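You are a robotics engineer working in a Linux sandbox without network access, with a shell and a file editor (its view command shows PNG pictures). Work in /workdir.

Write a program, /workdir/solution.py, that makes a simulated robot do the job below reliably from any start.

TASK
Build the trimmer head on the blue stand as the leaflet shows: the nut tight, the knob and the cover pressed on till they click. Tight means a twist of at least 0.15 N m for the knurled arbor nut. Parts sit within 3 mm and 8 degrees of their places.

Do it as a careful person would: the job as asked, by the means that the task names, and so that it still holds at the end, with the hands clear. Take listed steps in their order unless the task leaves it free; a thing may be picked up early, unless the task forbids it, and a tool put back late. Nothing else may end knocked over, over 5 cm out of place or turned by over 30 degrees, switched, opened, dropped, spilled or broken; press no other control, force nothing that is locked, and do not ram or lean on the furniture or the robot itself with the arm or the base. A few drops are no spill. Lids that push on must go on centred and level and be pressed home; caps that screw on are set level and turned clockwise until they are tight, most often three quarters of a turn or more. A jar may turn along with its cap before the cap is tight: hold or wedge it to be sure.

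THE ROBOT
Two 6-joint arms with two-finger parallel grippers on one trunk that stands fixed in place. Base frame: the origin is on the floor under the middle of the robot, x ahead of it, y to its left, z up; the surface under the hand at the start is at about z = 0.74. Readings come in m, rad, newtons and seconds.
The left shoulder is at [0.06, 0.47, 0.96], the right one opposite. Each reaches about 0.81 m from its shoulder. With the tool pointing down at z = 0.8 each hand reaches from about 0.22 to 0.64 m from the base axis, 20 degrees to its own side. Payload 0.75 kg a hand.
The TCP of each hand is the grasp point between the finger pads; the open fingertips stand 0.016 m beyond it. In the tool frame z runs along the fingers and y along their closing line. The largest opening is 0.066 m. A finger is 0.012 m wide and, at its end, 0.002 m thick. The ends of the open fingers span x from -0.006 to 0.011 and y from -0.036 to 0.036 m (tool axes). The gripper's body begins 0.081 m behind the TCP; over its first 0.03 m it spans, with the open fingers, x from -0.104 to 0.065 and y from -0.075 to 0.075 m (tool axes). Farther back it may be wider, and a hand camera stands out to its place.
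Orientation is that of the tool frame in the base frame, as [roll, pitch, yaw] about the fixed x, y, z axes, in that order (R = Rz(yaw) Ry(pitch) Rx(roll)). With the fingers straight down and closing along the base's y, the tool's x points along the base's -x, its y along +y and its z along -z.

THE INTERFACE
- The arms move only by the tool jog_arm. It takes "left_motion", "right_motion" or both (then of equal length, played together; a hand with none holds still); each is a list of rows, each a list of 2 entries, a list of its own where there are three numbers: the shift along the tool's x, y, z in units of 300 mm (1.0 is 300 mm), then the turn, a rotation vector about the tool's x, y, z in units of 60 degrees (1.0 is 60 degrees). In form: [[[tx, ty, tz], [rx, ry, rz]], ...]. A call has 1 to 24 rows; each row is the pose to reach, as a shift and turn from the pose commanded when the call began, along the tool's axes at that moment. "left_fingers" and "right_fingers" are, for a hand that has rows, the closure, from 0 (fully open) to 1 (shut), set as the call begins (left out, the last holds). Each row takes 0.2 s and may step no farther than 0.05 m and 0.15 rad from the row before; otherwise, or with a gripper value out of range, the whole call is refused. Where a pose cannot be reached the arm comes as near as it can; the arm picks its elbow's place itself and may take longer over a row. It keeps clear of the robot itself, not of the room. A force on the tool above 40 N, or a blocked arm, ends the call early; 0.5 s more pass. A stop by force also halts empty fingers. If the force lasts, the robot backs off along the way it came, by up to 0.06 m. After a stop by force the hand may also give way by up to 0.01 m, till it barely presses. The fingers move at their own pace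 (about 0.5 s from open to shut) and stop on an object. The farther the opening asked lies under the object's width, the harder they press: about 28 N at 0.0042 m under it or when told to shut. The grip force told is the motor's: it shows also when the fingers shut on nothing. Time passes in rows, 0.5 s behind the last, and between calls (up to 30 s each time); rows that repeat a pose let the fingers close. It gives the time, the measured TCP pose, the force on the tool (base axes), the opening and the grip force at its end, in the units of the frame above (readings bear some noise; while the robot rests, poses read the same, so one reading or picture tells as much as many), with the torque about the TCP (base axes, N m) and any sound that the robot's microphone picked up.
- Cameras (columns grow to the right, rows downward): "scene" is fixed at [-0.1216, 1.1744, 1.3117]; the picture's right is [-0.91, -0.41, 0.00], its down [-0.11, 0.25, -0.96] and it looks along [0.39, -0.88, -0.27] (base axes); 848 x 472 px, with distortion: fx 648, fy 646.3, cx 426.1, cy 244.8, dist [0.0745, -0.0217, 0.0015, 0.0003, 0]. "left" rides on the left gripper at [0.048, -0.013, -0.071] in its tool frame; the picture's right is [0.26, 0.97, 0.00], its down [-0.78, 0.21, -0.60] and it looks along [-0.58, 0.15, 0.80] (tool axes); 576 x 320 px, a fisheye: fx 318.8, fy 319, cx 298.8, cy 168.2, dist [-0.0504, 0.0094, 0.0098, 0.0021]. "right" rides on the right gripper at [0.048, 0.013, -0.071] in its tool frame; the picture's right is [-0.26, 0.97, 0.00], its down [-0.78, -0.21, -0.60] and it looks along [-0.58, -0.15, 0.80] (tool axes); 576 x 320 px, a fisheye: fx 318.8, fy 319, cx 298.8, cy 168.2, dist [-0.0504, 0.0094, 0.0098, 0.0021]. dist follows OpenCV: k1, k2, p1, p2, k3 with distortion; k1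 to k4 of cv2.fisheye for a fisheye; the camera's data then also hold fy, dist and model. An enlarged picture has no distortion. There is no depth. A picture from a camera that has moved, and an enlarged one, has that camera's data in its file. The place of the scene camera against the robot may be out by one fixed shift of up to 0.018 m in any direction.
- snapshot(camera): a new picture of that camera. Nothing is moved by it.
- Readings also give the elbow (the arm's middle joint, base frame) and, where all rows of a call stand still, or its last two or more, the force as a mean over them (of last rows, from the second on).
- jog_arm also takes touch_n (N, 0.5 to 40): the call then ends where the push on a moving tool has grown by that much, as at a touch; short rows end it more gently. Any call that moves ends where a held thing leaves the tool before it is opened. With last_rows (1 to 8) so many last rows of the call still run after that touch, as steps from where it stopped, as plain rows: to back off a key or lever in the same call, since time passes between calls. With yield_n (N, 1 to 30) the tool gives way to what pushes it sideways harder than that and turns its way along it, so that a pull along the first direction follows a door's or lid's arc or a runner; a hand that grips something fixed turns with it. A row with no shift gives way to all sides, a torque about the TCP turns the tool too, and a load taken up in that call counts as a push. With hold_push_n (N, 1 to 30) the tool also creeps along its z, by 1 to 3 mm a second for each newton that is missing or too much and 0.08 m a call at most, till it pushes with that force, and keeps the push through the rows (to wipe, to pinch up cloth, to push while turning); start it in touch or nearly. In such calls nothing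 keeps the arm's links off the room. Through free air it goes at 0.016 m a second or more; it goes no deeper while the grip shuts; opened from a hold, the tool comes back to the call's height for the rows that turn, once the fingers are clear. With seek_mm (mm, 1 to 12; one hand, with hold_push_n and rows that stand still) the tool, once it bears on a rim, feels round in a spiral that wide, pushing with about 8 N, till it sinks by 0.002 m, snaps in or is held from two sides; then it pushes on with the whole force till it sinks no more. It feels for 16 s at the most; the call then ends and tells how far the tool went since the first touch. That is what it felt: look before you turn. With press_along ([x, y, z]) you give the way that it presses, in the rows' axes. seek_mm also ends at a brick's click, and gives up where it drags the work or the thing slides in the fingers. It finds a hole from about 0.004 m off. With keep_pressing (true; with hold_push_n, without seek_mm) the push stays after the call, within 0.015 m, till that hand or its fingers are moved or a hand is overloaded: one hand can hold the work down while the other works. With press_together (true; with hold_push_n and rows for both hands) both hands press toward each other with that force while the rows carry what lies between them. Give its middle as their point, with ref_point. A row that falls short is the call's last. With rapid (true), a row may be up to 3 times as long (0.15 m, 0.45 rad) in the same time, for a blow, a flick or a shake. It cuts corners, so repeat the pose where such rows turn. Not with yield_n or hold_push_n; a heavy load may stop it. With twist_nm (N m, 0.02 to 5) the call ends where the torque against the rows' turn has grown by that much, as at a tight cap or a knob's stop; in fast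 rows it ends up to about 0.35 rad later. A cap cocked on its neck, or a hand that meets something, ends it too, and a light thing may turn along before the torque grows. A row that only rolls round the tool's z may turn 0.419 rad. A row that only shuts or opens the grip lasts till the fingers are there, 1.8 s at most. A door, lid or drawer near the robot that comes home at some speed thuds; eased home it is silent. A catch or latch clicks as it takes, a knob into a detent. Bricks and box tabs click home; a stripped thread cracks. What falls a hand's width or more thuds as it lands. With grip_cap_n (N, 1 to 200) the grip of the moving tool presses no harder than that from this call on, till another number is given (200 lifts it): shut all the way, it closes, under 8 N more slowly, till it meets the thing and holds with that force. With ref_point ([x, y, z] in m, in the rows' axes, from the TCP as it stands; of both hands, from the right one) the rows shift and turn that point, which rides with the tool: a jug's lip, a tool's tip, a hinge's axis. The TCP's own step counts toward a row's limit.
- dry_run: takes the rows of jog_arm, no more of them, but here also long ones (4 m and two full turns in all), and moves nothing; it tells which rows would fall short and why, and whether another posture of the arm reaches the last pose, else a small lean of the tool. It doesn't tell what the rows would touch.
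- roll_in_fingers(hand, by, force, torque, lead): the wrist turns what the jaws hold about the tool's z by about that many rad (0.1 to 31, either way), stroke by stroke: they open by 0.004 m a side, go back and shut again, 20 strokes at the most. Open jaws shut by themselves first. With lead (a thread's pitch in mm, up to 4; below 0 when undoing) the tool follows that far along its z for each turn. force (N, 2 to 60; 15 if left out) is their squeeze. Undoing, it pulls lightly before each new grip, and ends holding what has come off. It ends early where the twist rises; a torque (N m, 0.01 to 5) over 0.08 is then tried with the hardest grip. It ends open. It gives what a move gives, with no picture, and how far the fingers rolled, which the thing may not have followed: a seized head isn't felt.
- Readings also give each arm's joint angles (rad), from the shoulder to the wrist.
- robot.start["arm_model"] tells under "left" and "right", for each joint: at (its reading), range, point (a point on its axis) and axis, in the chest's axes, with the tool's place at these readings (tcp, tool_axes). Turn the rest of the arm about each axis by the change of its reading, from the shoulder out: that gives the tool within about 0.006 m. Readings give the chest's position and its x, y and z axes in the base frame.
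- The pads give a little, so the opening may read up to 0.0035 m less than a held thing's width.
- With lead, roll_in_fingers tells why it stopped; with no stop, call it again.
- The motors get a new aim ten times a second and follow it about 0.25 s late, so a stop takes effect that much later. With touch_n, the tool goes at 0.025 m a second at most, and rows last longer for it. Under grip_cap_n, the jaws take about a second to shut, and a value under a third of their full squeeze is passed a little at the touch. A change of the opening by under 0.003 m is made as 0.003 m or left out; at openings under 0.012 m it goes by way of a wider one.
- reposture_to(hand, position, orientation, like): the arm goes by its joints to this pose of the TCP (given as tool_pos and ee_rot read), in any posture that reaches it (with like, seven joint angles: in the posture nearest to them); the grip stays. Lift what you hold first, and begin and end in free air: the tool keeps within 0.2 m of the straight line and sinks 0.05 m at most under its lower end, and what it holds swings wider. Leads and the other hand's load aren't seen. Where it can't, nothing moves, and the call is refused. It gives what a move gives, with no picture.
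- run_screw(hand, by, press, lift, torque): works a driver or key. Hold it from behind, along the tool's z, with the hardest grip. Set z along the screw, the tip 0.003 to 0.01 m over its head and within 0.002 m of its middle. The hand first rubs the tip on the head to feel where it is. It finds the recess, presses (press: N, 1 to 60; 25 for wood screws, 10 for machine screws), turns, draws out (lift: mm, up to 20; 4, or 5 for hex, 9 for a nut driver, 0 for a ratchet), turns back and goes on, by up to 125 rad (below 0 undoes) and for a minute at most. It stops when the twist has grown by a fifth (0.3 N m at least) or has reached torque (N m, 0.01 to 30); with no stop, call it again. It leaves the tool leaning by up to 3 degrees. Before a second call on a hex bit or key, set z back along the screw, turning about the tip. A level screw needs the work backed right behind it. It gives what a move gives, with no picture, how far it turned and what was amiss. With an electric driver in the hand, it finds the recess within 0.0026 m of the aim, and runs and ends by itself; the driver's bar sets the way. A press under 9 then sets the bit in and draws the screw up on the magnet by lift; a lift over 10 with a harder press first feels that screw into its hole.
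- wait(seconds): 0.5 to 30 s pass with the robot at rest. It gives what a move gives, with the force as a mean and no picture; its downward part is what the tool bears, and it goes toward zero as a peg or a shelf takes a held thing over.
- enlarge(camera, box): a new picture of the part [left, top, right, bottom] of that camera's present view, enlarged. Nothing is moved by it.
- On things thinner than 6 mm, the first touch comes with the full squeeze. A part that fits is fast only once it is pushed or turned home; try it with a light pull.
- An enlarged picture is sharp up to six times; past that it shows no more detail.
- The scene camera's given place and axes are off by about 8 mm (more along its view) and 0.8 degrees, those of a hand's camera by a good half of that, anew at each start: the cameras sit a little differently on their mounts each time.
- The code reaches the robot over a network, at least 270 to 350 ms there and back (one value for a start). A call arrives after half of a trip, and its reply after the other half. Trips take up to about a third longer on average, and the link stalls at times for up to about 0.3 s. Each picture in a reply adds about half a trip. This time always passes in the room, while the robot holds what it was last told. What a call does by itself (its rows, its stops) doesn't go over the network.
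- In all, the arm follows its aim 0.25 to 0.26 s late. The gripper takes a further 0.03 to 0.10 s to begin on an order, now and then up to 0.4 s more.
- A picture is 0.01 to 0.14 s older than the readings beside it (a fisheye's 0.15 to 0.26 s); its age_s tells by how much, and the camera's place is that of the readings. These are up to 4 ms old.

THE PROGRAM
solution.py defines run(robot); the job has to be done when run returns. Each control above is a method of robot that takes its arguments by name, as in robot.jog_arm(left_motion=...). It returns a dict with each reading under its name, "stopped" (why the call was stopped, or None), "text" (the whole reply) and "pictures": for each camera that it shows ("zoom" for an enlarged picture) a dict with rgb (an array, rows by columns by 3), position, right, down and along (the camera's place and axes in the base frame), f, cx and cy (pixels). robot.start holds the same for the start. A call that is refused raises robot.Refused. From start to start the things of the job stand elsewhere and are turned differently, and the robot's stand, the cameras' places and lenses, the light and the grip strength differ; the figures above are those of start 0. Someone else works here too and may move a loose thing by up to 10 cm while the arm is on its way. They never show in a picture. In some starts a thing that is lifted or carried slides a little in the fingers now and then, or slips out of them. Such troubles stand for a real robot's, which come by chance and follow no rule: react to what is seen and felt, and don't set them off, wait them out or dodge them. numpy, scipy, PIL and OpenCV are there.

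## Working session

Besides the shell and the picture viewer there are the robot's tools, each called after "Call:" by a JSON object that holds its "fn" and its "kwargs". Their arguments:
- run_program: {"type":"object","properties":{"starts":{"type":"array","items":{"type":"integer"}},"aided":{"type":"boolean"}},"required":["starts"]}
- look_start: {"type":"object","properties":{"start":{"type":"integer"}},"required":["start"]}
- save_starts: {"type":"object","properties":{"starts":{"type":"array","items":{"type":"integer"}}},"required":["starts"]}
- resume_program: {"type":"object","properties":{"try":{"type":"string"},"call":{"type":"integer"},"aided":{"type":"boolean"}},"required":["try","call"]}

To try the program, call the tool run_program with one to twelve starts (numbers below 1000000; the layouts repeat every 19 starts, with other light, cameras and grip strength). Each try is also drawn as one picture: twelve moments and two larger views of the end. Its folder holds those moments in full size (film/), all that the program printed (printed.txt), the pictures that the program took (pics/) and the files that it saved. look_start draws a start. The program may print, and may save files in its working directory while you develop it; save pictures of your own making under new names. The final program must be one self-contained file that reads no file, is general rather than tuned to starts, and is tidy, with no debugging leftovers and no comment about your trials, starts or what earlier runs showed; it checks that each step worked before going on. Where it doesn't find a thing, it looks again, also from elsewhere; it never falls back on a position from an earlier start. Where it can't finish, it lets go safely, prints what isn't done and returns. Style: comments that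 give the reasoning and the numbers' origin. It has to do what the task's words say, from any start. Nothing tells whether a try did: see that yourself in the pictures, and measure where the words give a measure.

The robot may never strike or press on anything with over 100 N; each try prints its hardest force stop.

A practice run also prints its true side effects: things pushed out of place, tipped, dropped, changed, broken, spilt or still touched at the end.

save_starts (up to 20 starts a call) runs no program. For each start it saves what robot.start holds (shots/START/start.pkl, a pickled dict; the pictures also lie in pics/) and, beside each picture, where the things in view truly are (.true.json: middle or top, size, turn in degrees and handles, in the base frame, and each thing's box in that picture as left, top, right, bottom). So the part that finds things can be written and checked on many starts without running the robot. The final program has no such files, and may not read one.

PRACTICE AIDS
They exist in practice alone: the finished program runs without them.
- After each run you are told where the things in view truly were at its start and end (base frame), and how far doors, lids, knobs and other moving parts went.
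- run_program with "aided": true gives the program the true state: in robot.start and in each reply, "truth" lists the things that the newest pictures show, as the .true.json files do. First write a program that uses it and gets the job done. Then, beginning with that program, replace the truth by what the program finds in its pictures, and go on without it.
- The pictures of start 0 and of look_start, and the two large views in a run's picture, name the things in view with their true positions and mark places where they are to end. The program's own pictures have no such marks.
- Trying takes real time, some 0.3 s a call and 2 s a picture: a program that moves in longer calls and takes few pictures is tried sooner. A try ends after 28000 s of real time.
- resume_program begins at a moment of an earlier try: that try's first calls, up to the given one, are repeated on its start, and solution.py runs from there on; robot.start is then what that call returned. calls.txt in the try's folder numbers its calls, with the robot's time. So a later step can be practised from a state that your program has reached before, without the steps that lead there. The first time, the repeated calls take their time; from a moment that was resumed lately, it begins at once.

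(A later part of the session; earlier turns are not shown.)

```bash
cd /workdir && cat src/80_job*
```

```text
# --------------------------------------------------------------------------- the job

REACH = 0.572           # up to here from its shoulder, a hand can stand upright over the nut
NUT_HOME = 38 * MM      # the nut's height on the stand when it bears on the washer
PITCH = 1.5 * MM
SNUG, TIGHT = 0.06, 0.15    # N m


class Job(Bench):
    """Each step tells whether its aim is reached; else it does the next thing toward it."""

    def __init__(self, robot):
        super().__init__(robot)
        self.dragged = np.zeros(3)      # how far the stand has been drawn from its place

    def build(self):
        for arm in self.arms:
            arm.start_up()
        self.get_bearings()
        self.survey()
        for part in list(self.loose):
            if part.shape in (HOUSING, NUT):
                self.persist(self.draw_stand_near)
            self.persist(self.mount, part)
        self.persist(self.push_stand_back)

    def persist(self, step, *arguments):
        troubles = []
        for _ in range(18):
            try:
                self.find_missing()
                if step(*arguments):
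                    return
            except Trouble as trouble:
                troubles.append(trouble)
                if len(troubles) > 7:
                    raise
        raise Trouble("it does not come right")

    def give_up(self):
        """Puts down what a hand holds, on a free spot if there is one, and takes the hands away."""
        for _ in range(3):
            with suppress(Trouble):
                if self.holder:
                    self.carry(self.holder.load, [])
                return self.park()

    # --- parts

    def seats(self, shape):
        how = HANDLING[shape]
        seat = self.head.T @ self.head.shape.place(how.on) @ shift(z=how.z * MM)
        seats = [seat]
        if shape is EYELET:
            filled = [self.head.T @ T for member, T in self.head.shape.members if member is EYELET]
            seats = [slot for slot in (seat @ shift(SLOT), seat @ shift(-SLOT))
                     if all(norm((slot - T)[:3, 3]) > 0.02 for T in filled)]
        return seats if shape.round else seats + [seat @ spin(np.pi) for seat in seats]

    def seat_for(self, shape, T):
        return shape.nearest(min(self.seats(shape), key=lambda seat: norm((seat - T)[:3, 3])), T)

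    def mount(self, part):
        """Brings a part to its seat, and sees that it is there."""
        shape = part.shape
        if not self.holder:
            self.inspect(part)
            seat = self.seat_for(shape, part.T)
            off, turned = part.middle - shape.middle(seat), norm(gap(seat, part.T)[3:])
            if shape is NUT:
                off[2] += HANDLING[NUT].z * MM - NUT_HOME
                part.fast &= off[2] < 1.5 * MM
                if norm(off[:2]) < 2.5 * MM and off[2] < 11.5 * MM and turned < 8 * DEG and not part.fast:
                    self.tighten(part, min(off[2], 9 * MM))
                    return False
            if norm(off) < 2.5 * MM and turned < 6 * DEG and (part.fast or shape not in (NUT, KNOB, COVER)):
                self.loose.remove(part)
                sits = seat if shape in (WASHER, NUT) else part.T
                self.head.shape = Head(self.head.shape.members + [(shape, inv(self.head.T) @ sits)])
                return True
        self.carry(part, self.seats(shape))
        return False

    def carry(self, part, seats, keep_free=()):
        """Takes the part one stage on its way: to a seat, or to a spot where it is gripped anew."""
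        plan = Plan(self.arms, part.shape, self.terrain(part, keep_free), seats)
        if not self.holder:
            self.pick(part, *plan.pick(part.T, self.terrain(part), part.missed))
        arm = self.holder
        self.see_held(arm)
        T, seating = plan.put(arm, may_seat=part.failures < 2)
        if seating:
            part.failures += 1
            self.insert(arm, T @ arm.hold)
        else:
            self.set_down(arm, T @ arm.hold)

    def pick(self, part, arm, grasp, T):
        shape, G, before = part.shape, inv(part.T) @ T, part.T
        self.hover(arm, T @ shift(z=-0.045))
        self.see(arm, part, 0.008)
        if norm(gap(before, part.T)[3:]) > 8 * DEG:
            raise Trouble(f"the {shape.name} lies otherwise than it seemed to")
        T = part.T @ G
        part.missed.append(T)
        arm.grip(grasp.opening)
        entry = apply(part.T, shape.skin)[:, 2].max() - T[2, 3] + 2 * MM
        self.move(arm, raised(T, entry + 7 * MM))
        # Where the tips are to graze the ground, they are let down till they feel it.
        grazing = self.terrain(part).room(T[None], Fingers(grasp.opening).skin, 1)[0] < MM
        if arm.lower(T, floor=-1.5 * MM * grazing, entry=entry) > 2.5 * MM:
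            raise Trouble(f"the fingers met something on their way to the {shape.name}")
        arm.grip(0)
        # The pads give, so the opening may read up to 3.5 mm less than the part's width.
        if not max(grasp.width - 4 * MM, 1.5 * MM) < arm.width < grasp.width + 2 * MM:
            arm.grip(grasp.opening)
            raise Trouble(f"the fingers did not close on the {shape.name} as planned")
        arm.load, arm.grasp, arm.hold = part, grasp, inv(arm.tips()) @ part.T
        arm.hold[1, 3] = inv(G)[1, 3]       # the fingers centre it
        part.fast, part.failures, part.missed = False, 0, []
        arm.rise(0.045)

    def let_go(self, arm, play):
        part, arm.load = arm.load, None
        part.T = arm.tips() @ arm.hold
        arm.grip(arm.grasp.width + play)
        arm.rise(0.025)

    def set_down(self, arm, place):
        shape = arm.load.shape
        self.move(arm, raised(place, 0.012) @ inv(arm.hold))
        self.see_held(arm)
        arm.lower(place @ inv(arm.hold), shape.middle(arm.hold), floor=-4 * MM)
        self.let_go(arm, arm.grasp.opening - arm.grasp.width)

    def view_seat(self, arm, T):
        """Looks at the head from as near to T as the part in the hand leaves it in sight."""
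        free = free_pixels(arm.lens, arm.eye(), arm.screens())
        skin = self.head.shape.skin
        points = apply(self.head.T, skin[::len(skin) // 300])
        poses = np.array([arm.drawn_in(shift(*aside * flat(k * np.pi / 6) + above * UP) @ T, 0.58)
                          for aside in (0, 0.03, 0.06, 0.09, 0.12) for k in range(12) for above in (0, 0.04)])
        poses = lifted(poses, arm.headroom(poses, self.terrain()))
        poses = poses[arm.postures(poses)[2]]
        camera = inv(arm.tips()) @ arm.eye()
        seen = sampled(free, np.array([fisheye(arm.lens, at @ camera, points) for at in poses])).mean(1)
        away = np.linalg.norm((poses - T)[:, :3, 3], axis=1)
        self.hover(arm, poses[np.argmax(np.minimum(seen, 0.55) - 1.5 * away)])
        self.see(arm, self.head, 0.012)
        base = HANDLING[arm.load.shape].on
        if base is not STAND:
            self.see_member(arm, base)

    def insert(self, arm, place):
        part, shape = arm.load, arm.load.shape
        entry, clicks = HANDLING[shape].entry * MM, arm.clicks
        self.view_seat(arm, raised(place, entry + 0.02) @ inv(arm.hold))
        seat = self.seat_for(shape, place)
        for _ in range(2):
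            hold = arm.hold
            self.move(arm, raised(seat, entry + 7 * MM) @ inv(hold))
            self.see_held(arm)
            if norm(gap(hold, arm.hold) / np.repeat([2 * MM, 1.5 * DEG], 3)) < 1:
                break
        T = seat @ inv(arm.hold)
        foot = apply(inv(T), shape.middle(seat) - UP * shape.height / 2)
        # Where the fingers would land before the part does, it is let go to slide home.
        floor = max(1.5 * MM - self.terrain().room(T[None], Fingers(arm.grasp.width + RELEASE).skin, 1)[0], -2 * MM)
        height = arm.lower(T, foot, floor, 3, entry)
        for turn in 2, -2, 4, -4:
            if shape is HOUSING and 2 * MM < height < 7 * MM:       # it sits on top of the key
                height = arm.lower(seat @ spin(turn * DEG) @ inv(arm.hold), foot, floor, 1)
        if height > max(floor, 0) + (4 if shape in (KNOB, COVER) else 2.2) * MM:
            arm.rise(entry + 0.01 - height)
            raise Trouble(f"the {shape.name} stops {height / MM:.0f} mm above its seat")
        if shape in (KNOB, COVER):
            with suppress(Trouble):
                arm.press(clicks)
            part.fast = arm.clicks > clicks
            if not (part.fast and arm.load):
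                raise Trouble(f"the {shape.name} does not click")
        self.let_go(arm, RELEASE)
        part.T = seat

    def tighten(self, nut, loose):
        """Runs the nut down by loose, till the twist rises, and then pulls it tight. Those last
        strokes are short, since fingers that slip for long roll off the nut."""
        arm = self.nearest_arm(self.head.middle)

        def on_nut():
            height = NUT_HOME + max(loose, 0) + 4 * MM
            return pose(hand_down(arm.bearing(self.head.middle)), self.head.T[:3, 3] + height * UP)

        self.hover(arm, raised(on_nut(), 0.07))
        self.see(arm, self.head, 0.008)
        arm.grip(0.032)
        self.move(arm, raised(on_nut(), 0.021))
        if arm.lower(on_nut(), entry=0.014) > 2.5 * MM:
            raise Trouble("the fingers met something on their way to the nut")
        for _ in range(12):
            angle = np.clip(2 * np.pi * loose / PITCH + 0.6, 2.5, 5.4)
            turned, resisted = arm.stroke(on_nut()[:3, 3], angle, SNUG)
            loose -= turned * PITCH / (2 * np.pi)
            if loose < (PITCH if resisted else -PITCH):
                break
        nut.fast = sum(arm.stroke(on_nut()[:3, 3], 1.6, t)[1] for t in (0.15, 0.2, 0.25, 0.15, 0.1, 0.05)) > 0
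        nut.T = NUT.centred(nut.T[:3, :3], self.head.T[:3, 3] + (NUT_HOME + max(loose, 0) + NUT.height / 2) * UP)
        arm.rise(0.025)

    # --- the stand

    def draw_stand_near(self):
        """The nut can only be turned by an upright hand, so a far stand is drawn nearer first.
        It weighs more than a hand may lift, and slides on the table."""
        if not self.holder and min(arm.distance(self.head.middle) for arm in self.arms) < REACH:
            return True
        way, in_the_way = self.stand_way()
        if self.holder or in_the_way:
            part = self.holder.load if self.holder else in_the_way[0]
            if not self.holder:
                self.inspect(part)
            self.carry(part, [], [(LANE, shift(*share * way) @ self.head.T) for share in (0, 0.5, 1)])
            return False
        self.inspect(self.head)
        grasps = grasps_of(STAND)
        if len(self.head.shape.members) > 1:    # the housing covers the hub, so by the stud
            grasps = [Grasp(raised(grasp.G, 21 * MM), 0.01, 0.024, 0) for grasp in grasps]
        starts = self.head.T @ TURNS
        poses = starts[:, None] @ np.array([grasp.G for grasp in grasps])
        # The pads creep off the hub when they are pulled edgewise, so pulling flat is preferred.
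        cost = (handling_costs(self.arms, self.terrain(), starts, grasps)
                + handling_costs(self.arms, self.terrain(self.head), shift(*way) @ starts, grasps)
                - 2 * np.abs(poses[..., :3, 1] @ unit(way))[..., None])
        if np.isinf(cost.min()):
            raise Trouble("the stand is out of reach")
        start, index, side = np.unravel_index(cost.argmin(), cost.shape)
        arm, T = self.arms[side], poses[start, index]
        edgewise = np.cross(T[:3, 1], UP)
        self.shove(arm, shift(*-4 * MM * (edgewise @ unit(way)) * edgewise) @ T, grasps[index].opening, 0, way)
        return False

    def stand_way(self):
        """The best shift that brings the stand within reach, and the parts that lie in its way."""
        here, terrain = self.head.T[:3, 3], self.terrain()
        ways = np.mgrid[-0.25:0:0.01, -0.2:0.2:0.01, 0:1].reshape(3, -1).T
        distances = np.array([arm.distance(here + ways) for arm in self.arms])
        near = distances.min(0) < REACH - 0.02
        ways, lengths = ways[near], np.linalg.norm(ways[near], axis=1)
        # Short, within the other arm's reach too, and not toward the table's edge.
        cost = lengths + np.maximum(distances.max(0)[near] - 0.61, 0) + 4 * terrain.outside[terrain.cells(here + ways)]

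        def gaps(shape, T):
            points = (apply(T, shape.skin[::13]) - here) * [1, 1, 0]
            ahead = points @ ways.T / lengths
            aside = (points ** 2).sum(1)[:, None] - ahead ** 2 + np.maximum(ahead - lengths, 0) ** 2
            return np.sqrt(np.where(ahead > 0, np.abs(aside), 1).min(0)) - STAND.radius

        for board in self.boards:
            cost += np.interp(gaps(*board), [0, 0.004, 0.015], [1, 0.05, 0])
        rooms = [gaps(part.shape, part.T) if part in self.lying() else 1 + 0 * cost for part in self.loose]
        best = np.argmin(cost + np.interp(rooms, [0.0059, 0.006, 0.025], [0.08, 0.02, 0]).sum(0))
        return ways[best], [part for part, room in zip(self.loose, rooms) if room[best] < 0.006]

    def push_stand_back(self):
        """Returns the stand to its place, with the open fingers against its rim."""
        if norm(self.dragged) < 0.02:
            return True
        self.inspect(self.head)
        terrain, options = self.terrain(), []
        for arm, turn, lean in product(self.arms, (0, -0.2, 0.2, -0.4, 0.4), (0.45, 0.32, 0.2)):
            along = flat(heading(-self.dragged) + turn)
            # The open fingers touch the rim when their tips are 62 mm from the stand's axis.
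            T = pose(hand_down(heading(along), lean), self.head.T[:3, 3] - 0.072 * along + 8 * MM * UP)
            way = (0.01 - self.dragged @ along) * along
            cost = arm.strain(np.array([T, shift(*way) @ T])).max() + terrain.cost(T[None], OPEN)[0] + 10 * abs(turn)
            options.append((cost, arm, T, way))
        cost, arm, T, way = min(options, key=lambda option: option[0])
        if np.isinf(cost):
            raise Trouble("there is no room to push the stand back")
        self.shove(arm, T, OPEN, OPEN, way)
        return False

    def shove(self, arm, T, opening, holding, way):
        """Sets the fingers on the stand at T, slides it, and looks how far it has come."""
        G = inv(self.head.T) @ T
        self.hover(arm, T @ shift(z=-0.07))
        self.see(arm, self.head, 0.008)
        before = self.head.T
        arm.grip(opening)
        self.move(arm, raised(before @ G, 0.019))
        if arm.lower(before @ G, floor=MM, entry=0.011) > 3.5 * MM:
            raise Trouble("the fingers met something on their way to the stand")
        arm.grip(holding)
        with suppress(Trouble):
            arm.drag(way)
        arm.grip(opening)
        if holding:
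            arm.line_to(shift(*-6 * MM * unit(way)) @ arm.tips())
        arm.rise(0.03)
        self.head.T = shift(*way) @ before
        with suppress(Trouble):
            self.inspect(self.head)
        self.find_missing()
        self.dragged += (self.head.T - before)[:3, 3] * [1, 1, 0]


def run(robot):
    job = Job(robot)
    try:
        job.build()
        job.park()
    except (Trouble, robot.Refused) as trouble:
        left = ", ".join(part.shape.name for part in job.loose) or "the stand's return to its place"
        print(f"Not done: {left}. Last trouble: {trouble}")
        with suppress(robot.Refused):
            job.give_up()
```

```bash
cd /workdir && cat src/70_bench* src/60_plan*
```

```text
# --------------------------------------------------------------- what lies on the bench

LEAFLET = [HOUSING, WASHER, NUT, EYELET, EYELET, SPRING, SPOOL, KNOB, COVER]
RIVALS = {NUT: [EYELET], EYELET: [NUT], WASHER: [SPRING]}   # whose picture a model may also fit
# The stand is looked at from these (distance, turn, lean), which move every joint.
CALIBRATION_VIEWS = [(0.26, 0, 0), (0.22, -1.1, -0.15), (0.24, -0.6, 0.2),
                     (0.22, 0, -0.4), (0.24, 0.6, 0.2), (0.22, 1.1, -0.15)]


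class Thing:
    """A part, or the stand with what sits on it, and where it was last seen."""

    def __init__(self, shape):
        self.shape = shape
        self.T = self.near = None   # its pose, or while that is unknown, a point near it
        self.fast = False           # it has clicked, or is tight
        self.failures = 0           # to seat it with the present grip
        self.missed = []            # hand poses at which it could not be gripped

    @property
    def middle(self):
        return self.shape.middle(self.T)

    def lose(self, T):
        self.T, self.near = None, self.shape.middle(T)


class Bench:
    """Finds the things with the hand cameras, and keeps the hands clear of them."""

    def __init__(self, robot):
        self.arms = [Arm(robot, side) for side in ("left", "right")]
        self.busy = None            # the arm that is not parked
        self.head = Thing(Head([(STAND, np.eye(4))]))
        self.loose = [Thing(shape) for shape in LEAFLET]
        self.boards, self.battens = [], []
        self.outline = np.zeros((0, 3))     # points round all that was seen of the work

    @property
    def holder(self):
        return next((arm for arm in self.arms if arm.load), None)

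    def lying(self):
        return [thing for thing in [self.head] + self.loose if all(thing is not arm.load for arm in self.arms)]

    def known(self, but=None):
        return [(thing.shape, thing.T) for thing in self.lying() if thing.T is not None and thing is not but]

    def terrain(self, but=None, more=()):
        return Terrain([*self.boards, *self.battens, *self.known(but), *more], self.outline)

    def on_head(self, point):
        return self.head.T is not None and norm((point - self.head.middle)[:2]) < STAND.radius + 0.01

    def levels(self, thing, point):
        """The heights on which a thing that is seen near this point may rest."""
        if thing is self.head:
            return [TABLE]
        if self.on_head(point):
            return list(TABLE + np.arange(0, self.head.shape.height + 0.004, 0.008))
        return [TABLE, BOARD_TOP] + [BOARD_TOP + BATTEN.height] * (thing.shape is WASHER)

    def note(self, thing, T):
        thing.T = T
        rim = np.array([thing.shape.radius * flat(k * np.pi / 6) for k in range(12)])
        self.outline = np.vstack([self.outline, thing.middle + rim])

    # --- getting about

    def nearest_arm(self, point):
        return min(self.arms, key=lambda arm: (arm.load is not None, arm.distance(point)))

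    def park(self):
        if self.busy:
            self.busy.travel(self.busy.parked(), self.terrain())
        self.busy = None

    def move(self, arm, T):
        """One arm works at a time; the other waits by its shoulder."""
        if self.busy is not arm:
            self.park()
        self.busy = arm
        arm.travel(T, self.terrain())

    def hover(self, arm, T):
        """Moves to T, or as far above it as is needed to be clear of everything."""
        self.move(arm, arm.drawn_in(raised(T, arm.headroom(T[None], self.terrain())[0]), 0.585))
        if not arm.load:
            arm.grip(OPEN)

    # --- finding

    def get_bearings(self):
        """Finds the stand and calibrates both arms on it."""
        sightings, fingers, stay = [], {}, 0
        for arm in self.arms:
            fingers[arm] = self.find_fingers(arm)
            for distance, turn, lean in CALIBRATION_VIEWS * 3:
                if self.head.T is None:
                    self.find_stand(arm)
                    stay += 1
                self.hover(arm, arm.gaze(self.head.middle, distance, turn, lean))
                view = arm.look(self.head.middle, 0.09)
                # Before its calibration an arm may be wrong by 3 cm.
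                ray = unit(self.head.middle - view.eye[:3, 3])
                guesses = [shift(*ray * error) @ self.head.T for error in np.linspace(-0.03, 0.03, 13)]
                fit = search(view, STAND, guesses, 0.04, (0.02, 0.06), arm.screens())
                if fit.score < STAND.sure:
                    self.head.lose(self.head.T)
                    continue
                sightings.append((arm, arm.q, inv(view.eye) @ fit.T, stay))
                misfits = calibrate(sightings, fingers)
                self.outline = self.outline[:0]
                self.note(self.head, arm.eye() @ sightings[-1][2])
                good = [s for s, misfit in zip(sightings, misfits) if misfit < 1.6 * MM]
                if sum(s[0] is arm for s in good) >= len(CALIBRATION_VIEWS):
                    sightings = good
                    break
            else:
                raise Trouble(f"the {arm.side} camera's views of the stand do not agree")
        calibrate(sightings, fingers)

    def find_fingers(self, arm):
        """The black fingers need a light background, so the hand tries several places."""
        for y in 0.13, 0.2, 0.05, 0.27:
            self.hover(arm, pose(hand_down(0.35 * arm.mirror, 0.2), (0.33, -y * arm.mirror, TABLE + 0.29)))
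            fit = fit_fingers(arm)
            if fit.score > 0.4:
                return fit.T
        raise Trouble(f"the {arm.side} camera does not make out its fingers")

    def find_stand(self, arm):
        """Scans the middle of the table, with an arm that need not be calibrated yet."""
        targets = [np.array([x, y, TABLE]) for x in (0.45, 0.33) for y in (0, -0.2, 0.2)]
        for target in [self.head.near] * (self.head.near is not None) + targets:
            self.hover(arm, arm.gaze(target, 0.42, off=0.36))
            clues = sorted(arm.glance().clues(STAND), key=lambda clue: 0.6 * norm(clue[1] - target) - clue[0])
            for _, point in clues[:2]:
                view = arm.look(point, 0.11)
                fit = identify(view, self.head.shape, point, 0.05, TABLE + np.linspace(-0.045, 0.045, 11), arm.screens())
                if fit.score > STAND.sure and fit.count > 150:
                    return self.note(self.head, fit.T)
        raise Trouble("the stand is nowhere to be seen")

    def glance_at(self, point, turn, distance=0.38):
        arm = self.nearest_arm(point)
        self.hover(arm, arm.gaze(np.r_[point[:2], TABLE], distance, turn, -0.15, off=0.42))
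        return arm.glance()

    def survey(self):
        """Finds the boards, which lie to either side of the stand, and then the parts."""
        glances = []
        for side in 1, -1:
            target = self.head.middle + [0, 0.22 * side, 0]
            for turn in 0, -0.7, 0.7:
                glances.append(self.glance_at(target, turn))
                self.boards = [board for board in find_boards(glances) if norm(board[1][:3, 3] - self.head.middle) < 0.45]
                target = next((T[:3, 3] for _, T in self.boards if norm(T[:3, 3] - target) < 0.25), target)
        self.outline = np.vstack([self.outline] + [apply(T, shape.skin[::41]) for shape, T in self.boards])
        self.follow_clues(glances)
        for shape, T in self.known():
            if shape is WASHER and shape.middle(T)[2] > BOARD_TOP + 5 * MM and self.boards:
                board, at = min(self.boards, key=lambda board: norm(board[1][:3, 3] - T[:3, 3]))
                along = heading(at[:, np.argmax(board.boxes[0][1][:2])])
                self.battens = [(BATTEN, shift(*T[:2, 3], BOARD_TOP) @ spin(along))]
        return True

    def find_missing(self):
        """Looks where a lost thing was last seen, then all over the work, from ever other sides."""
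        for thing in self.lying():
            targets = [T[:3, 3] for _, T in self.boards]
            targets += [np.mean(self.outline, 0) + [x, y, 0] for x in (-0.08, 0.08) for y in (0, -0.35, 0.35)]
            for turn, target in product((0, -0.9, 0.9), [thing.near] * (thing.near is not None) + targets):
                if thing.T is None:
                    self.follow_clues([self.glance_at(target, turn)])
            if thing.T is None:
                raise Trouble(f"the {thing.shape.name} is nowhere to be seen")

    def follow_clues(self, glances):
        """Takes a close look at the likeliest patches of each missing thing's colour."""
        terrain = self.terrain()

        def promise(strength, point):
            astray = max(terrain.outside[terrain.cells(point)] - 0.04, 0)
            taken = any(norm((point - shape.middle(T))[:2]) < shape.radius + 0.008 for shape, T in self.known())
            return strength - 3 * astray - 0.2 * taken

        for thing in self.lying():
            clues = [clue for glance in glances if thing.T is None for clue in glance.clues(thing.shape)]
            clues = [(promise(*clue), clue[1]) for clue in clues]
            if thing.T is None and thing.near is not None and self.on_head(thing.near):
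                clues.append((0.15, self.head.T[:3, 3] + 0.045 * UP))    # grey on grey gives no clue
            tried = []
            for chance, point in sorted(clues, key=lambda clue: -clue[0]):
                if thing.T is not None or chance < 0.02 or len(tried) > len(glances) // 2 + 2:
                    break
                if all(norm(point - other) > 0.015 for other in tried):
                    tried.append(point)
                    self.examine(thing, point)

    def examine(self, thing, point):
        arm, shape = self.nearest_arm(point), thing.shape
        self.hover(arm, arm.gaze(point, 0.17 + shape.extent))
        view, screens = arm.look(point, shape.extent + 0.025), arm.screens() + self.known()
        levels = self.levels(thing, point)
        fit = identify(view, shape, point, 0.025, levels, screens)
        others = self.known()
        if self.head.T is not None:
            others += [(member, self.head.T @ T) for member, T in self.head.shape.members]
        if fit.score < shape.sure or any(other.colour == shape.colour and
                                         norm(other.middle(T) - shape.middle(fit.T)) < 0.009 for other, T in others):
            return
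        middle = shape.middle(fit.T)
        if all(identify(view, rival, middle, 0.006, levels, screens).evidence < fit.evidence
               for rival in RIVALS.get(shape, ())):
            self.note(thing, settled(view, shape, fit.T, levels[:3], screens))

    # --- looking again

    def see(self, arm, thing, radius):
        """Measures a thing's pose anew from where the arm is; someone may have moved it."""
        shape, levels = thing.shape, self.levels(thing, thing.middle)
        view, screens = arm.look(thing.middle, shape.extent + radius), arm.screens() + self.known(thing)
        fit = search(view, shape, [thing.T], radius, (0.004, 0.05), screens)
        if fit.score < shape.sure + 0.15:
            anew = identify(view, shape, thing.middle, 0.02, levels, screens)
            fit = anew if anew.score > fit.score + 0.05 else fit
        if fit.score < shape.sure - 0.08:
            thing.lose(thing.T)
            raise Trouble(f"the {shape.name} is not where it was")
        self.note(thing, settled(view, shape, fit.T, levels[:3], screens))

    def see_member(self, arm, shape):
        """Measures where a part that has some play sits on the stand."""
        head = self.head.shape
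        T = self.head.T @ head.place(shape)
        rest = [(member, at) for member, at in head.members if member is not shape]
        screens = arm.screens() + [(member, self.head.T @ at) for member, at in rest]
        view = arm.look(shape.middle(T), shape.extent + 0.004)
        fit = search(view, shape, [T], 3 * MM, (MM, 0.02), screens)
        if fit.score > shape.sure:
            self.head.shape = Head(rest + [(shape, inv(self.head.T) @ fit.T)])

    def see_held(self, arm):
        """Measures how the part lies in the fingers; it may have slid, or swung between the pads."""
        shape, T = arm.load.shape, arm.tips() @ arm.hold
        view, screens = arm.look(shape.middle(T), shape.extent + 0.008), arm.screens()[:1]
        pivot = arm.tips() @ shift(z=-4 * MM)
        guesses = [pivot @ pose(rot([0, angle, 0]), (0, 0, z)) @ inv(pivot) @ T
                   for angle in np.linspace(-0.6, 0.6, 13) for z in (0, 4 * MM)]
        fit = search(view, shape, [T], 4 * MM, (2 * MM, 0.05), screens)
        if fit.score < shape.sure + 0.2:
            fit = max(fit, search(view, shape, guesses, 8 * MM, (3 * MM, 0.08), screens), key=lambda f: f.evidence)
        if fit.score > shape.sure - 0.15:
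            arm.hold = inv(arm.tips()) @ fit.T

    def inspect(self, thing):
        arm = self.nearest_arm(thing.middle)
        on_head = self.on_head(thing.middle)
        if on_head and self.busy and not self.busy.load and self.busy.distance(thing.middle) < 0.66:
            arm = self.busy
        self.hover(arm, arm.gaze(self.head.middle, 0.22, lean=-0.1) if on_head else
                   arm.gaze(thing.middle, 0.17 + thing.shape.extent))
        if on_head and thing is not self.head:
            before = self.head.T
            self.see(arm, self.head, 0.015)
            thing.T = self.head.T @ inv(before) @ thing.T
        self.see(arm, thing, 0.015)


# -------------------------------------------------------------------------- planning

# How a part is held and seated (mm).
#   grip: height of the point that the fingers aim at; depths: how far their tips may pass it,
#   best first; width: of the part there; on, z: the part that the seat is reckoned from, and
#   the height on it; entry: the height over the seat where the part starts to engage; short:
#   the height from which it slides home by itself.
Handling = namedtuple("Handling", "grip depths width on z entry short")
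HANDLING = {
    STAND: Handling(23, (3,), 41.5, None, 0, 0, 0),         # by its hub
    HOUSING: Handling(37, (10, 5), 4, STAND, 30, 21.5, 0),
    WASHER: Handling(1.5, (6, 3.5, 1.2), 31.8, STAND, 35, 16.5, 10),
    NUT: Handling(8, (5, 2), 20.3, STAND, 47, 4.5, 0),      # on the start of the thread
    EYELET: Handling(10, (3, 0), 10, HOUSING, 12.9, 29.1, 9),
    SPRING: Handling(14, (4, -1), 26.6, STAND, 38, 16, 4),
    SPOOL: Handling(33, (5,), 37.7, STAND, 42, 30, 0),
    KNOB: Handling(11, (5,), 39.5, SPOOL, 42, 8, 0),
    COVER: Handling(19, (4.5,), 52.7, HOUSING, 35, 31, 0),
}
SLOT = 45.3 * MM        # from the housing's axis to the middle of a seated eyelet
RELEASE = 8 * MM        # the fingers let go by this much at a seat, where there is little room
REGRIP = 4.0            # the cost of putting a part down and taking it anew
TURNS = np.array([spin(k * np.pi / 12) for k in range(24)])

Grasp = namedtuple("Grasp", "G width opening cost")     # G: the fingertips' pose in the part's frame


def grasps_of(shape):
    """The ways to hold a part. A round part's all close along its y; its turns supply the rest."""
    how = HANDLING[shape]
    sides = [(np.eye(4), how.width)]
    if shape is HOUSING:        # by its wall, away from the slots
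        sides = [(spin(a) @ shift(y=45.8 * MM), how.width) for a in np.r_[-54:55:18, 126:235:18] * DEG]
    elif shape is EYELET:       # by its faces, across its flanges or by its ends
        sides = [(spin(np.pi / 2), how.width), (np.eye(4), 18), (pose(ON_Y[0]), 20)]
    leans = [-50, -45, -40, -30, -20, -10, 0, 10, 20, 30, 40, 45, 50]
    leans = sorted({(lean + 90 * k) % 360 for lean in leans for k in [0, 2, 1, 3][:len(shape.rests)]})
    grasps = []
    for (side, width), facing, lean, depth in product(sides, (0, np.pi), leans, how.depths):
        G = shift(z=how.grip * MM) @ side @ pose(hand_down(facing, lean * DEG)) @ shift(z=depth * MM)
        play = 20 if shape is HOUSING else 14
        grasps.append(Grasp(G, width * MM, min((width + play) * MM, OPEN), 0.6 * how.depths.index(depth)))
    return grasps


def turned_level(T, direction=UP):
    """A round part's pose, turned about its own axis till its y is square to direction."""
    return T @ spin(heading(T[:3, :3].T @ direction))


def handling_costs(arms, terrain, places, grasps, seating=None):
    """The cost of each arm's holding a part by each grasp at each place. For seats, seating is
    the part's Handling."""
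    poses = places[:, None] @ np.array([grasp.G for grasp in grasps])
    openings = np.array([grasp.width + RELEASE if seating else grasp.opening for grasp in grasps])
    openings = np.broadcast_to(openings, poses.shape[:2])
    lean, roll = np.arccos(np.clip(-poses[..., 2, 2], -1, 1)), np.abs(poses[..., 2, 1])
    cost = np.full(poses.shape[:2] + (len(arms),), np.inf)
    # The hand comes down plumb, so the line on which the fingers close has to be nearly level.
    fair = (lean < 62 * DEG) & (roll < 0.35)
    if fair.any():
        above = (seating.entry + 10) * MM if seating else 0.02
        for k, arm in enumerate(arms):
            strain = np.maximum(arm.strain(poses[fair]), arm.strain(lifted(poses[fair], above)))
            cost[fair, k] = (strain + 0.7 * lean[fair] ** 2) * (4 if seating else 1) + 4 * roll[fair]
    if seating:
        poses = lifted(poses, seating.short * MM)
    for opening in np.unique(openings):
        test = np.isfinite(cost).any(2) & (openings == opening)
        cost[test] += terrain.cost(poses[test], opening)[:, None]
    return cost


class Plan:
    """The cheapest way of a part to one of its seats, or with no seats, to a free spot.

    A part that lies on its side, or that the nearer arm cannot seat, is put down on the way
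    and gripped anew. That is a shortest path through places and grasps, found by iteration."""

    def __init__(self, arms, shape, terrain, seats):
        self.arms, self.shape, self.terrain = arms, shape, terrain
        self.grasps = grasps_of(shape)
        seats = list(seats) + [shape.flipped(seat) for seat in seats if shape.either_end]
        self.places = np.array([seat @ TURNS if shape.round else seat for seat in seats]).reshape(-1, 4, 4)
        self.seats = len(self.places)
        self.costs = handling_costs(arms, terrain, self.places, self.grasps, HANDLING[shape])
        self.to_go = np.zeros(self.seats)       # the cost from each place on

    def add_spots(self, upright_only):
        rests = self.shape.rests[:1 + self.shape.either_end] if upright_only else self.shape.rests
        spots = self.terrain.spots(max(self.shape.radius, 0.02), self.arms)
        places = np.array([self.shape.centred(turn[:3, :3] @ R, spot + self.shape.drop(R) * UP)
                           for spot in spots for R in rests for turn in TURNS]).reshape(-1, 4, 4)
        costs = handling_costs(self.arms, self.terrain, places, self.grasps)
        self.places, self.costs = np.concatenate([self.places, places]), np.concatenate([self.costs, costs])
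        self.to_go = np.r_[self.to_go, np.full(len(places), np.inf)]
        if not self.seats:
            self.to_go = np.where(places[:, 2, 2] > 0.9, 0, REGRIP)
            return
        on_end = self.shape.round & (np.abs(places[:, 2, 2]) > 0.9)
        for _ in range(4):
            to_go = REGRIP + (costs + self.once_held()).min((1, 2))
            any_turn = to_go.reshape(-1, len(TURNS)).min(1).repeat(len(TURNS))
            self.to_go[self.seats:] = np.where(on_end, any_turn, to_go)

    def once_held(self):
        """The cost from each arm's holding the part by each grasp on."""
        onward = (self.costs + self.to_go[:, None, None]).min(0, initial=np.inf)
        return onward + [[grasp.cost] for grasp in self.grasps]

    def pick(self, T, terrain, failed):
        """The arm, the grasp and the hand's pose with which to take the part that lies at T;
        if possible, with the fingers on other sides of it than in the hand poses that failed."""
        starts = turned_level(T) @ TURNS if self.shape.round else T[None]
        narrow = [grasp._replace(opening=grasp.width + 7 * MM) for grasp in self.grasps]
        here = np.array([handling_costs(self.arms, terrain, starts, self.grasps),
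                         handling_costs(self.arms, terrain, starts, narrow) + 1])
        poses = starts[:, None] @ np.array([grasp.G for grasp in self.grasps])
        for other in failed:
            here += 3 * (poses[..., :3, 1] @ other[:3, 1])[..., None] ** 8
        if not (here + self.once_held()).min() < here.min() + REGRIP + 1 and len(self.places) == self.seats:
            self.add_spots(upright_only=T[2, 2] > 0.8)
        total = here + self.once_held()
        if np.isinf(total.min()):
            raise Trouble(f"there is no way to take the {self.shape.name} from where it lies")
        kind, start, index, arm = np.unravel_index(total.argmin(), total.shape)
        return self.arms[arm], (self.grasps, narrow)[kind][index], poses[start, index]

    def put(self, arm, may_seat):
        """The hand's pose at the best place for what it holds, and whether that is a seat."""
        hold = arm.hold
        if self.shape.round:
            hold = turned_level(hold, np.cross([0, 1, 0], hold[:3, 2]))

        def costs(places, seating=None):
            # A part that was gripped deeper than planned may drop by that much.
            grasp = arm.grasp._replace(G=inv(hold))
            return handling_costs([arm], self.terrain, lifted(places, 3 * MM), [grasp], seating).ravel()

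        total = costs(self.places[:self.seats], HANDLING[self.shape]) + (0 if may_seat else np.inf)
        if np.isinf(total).all() and len(self.places) == self.seats:
            self.add_spots(upright_only=False)
        total = np.r_[total, costs(self.places[self.seats:])] + np.minimum(self.to_go, 10 * REGRIP)
        if np.isinf(total).all():
            raise Trouble(f"there is no place to put the {self.shape.name}")
        return self.places[total.argmin()] @ inv(hold), total.argmin() < self.seats
```

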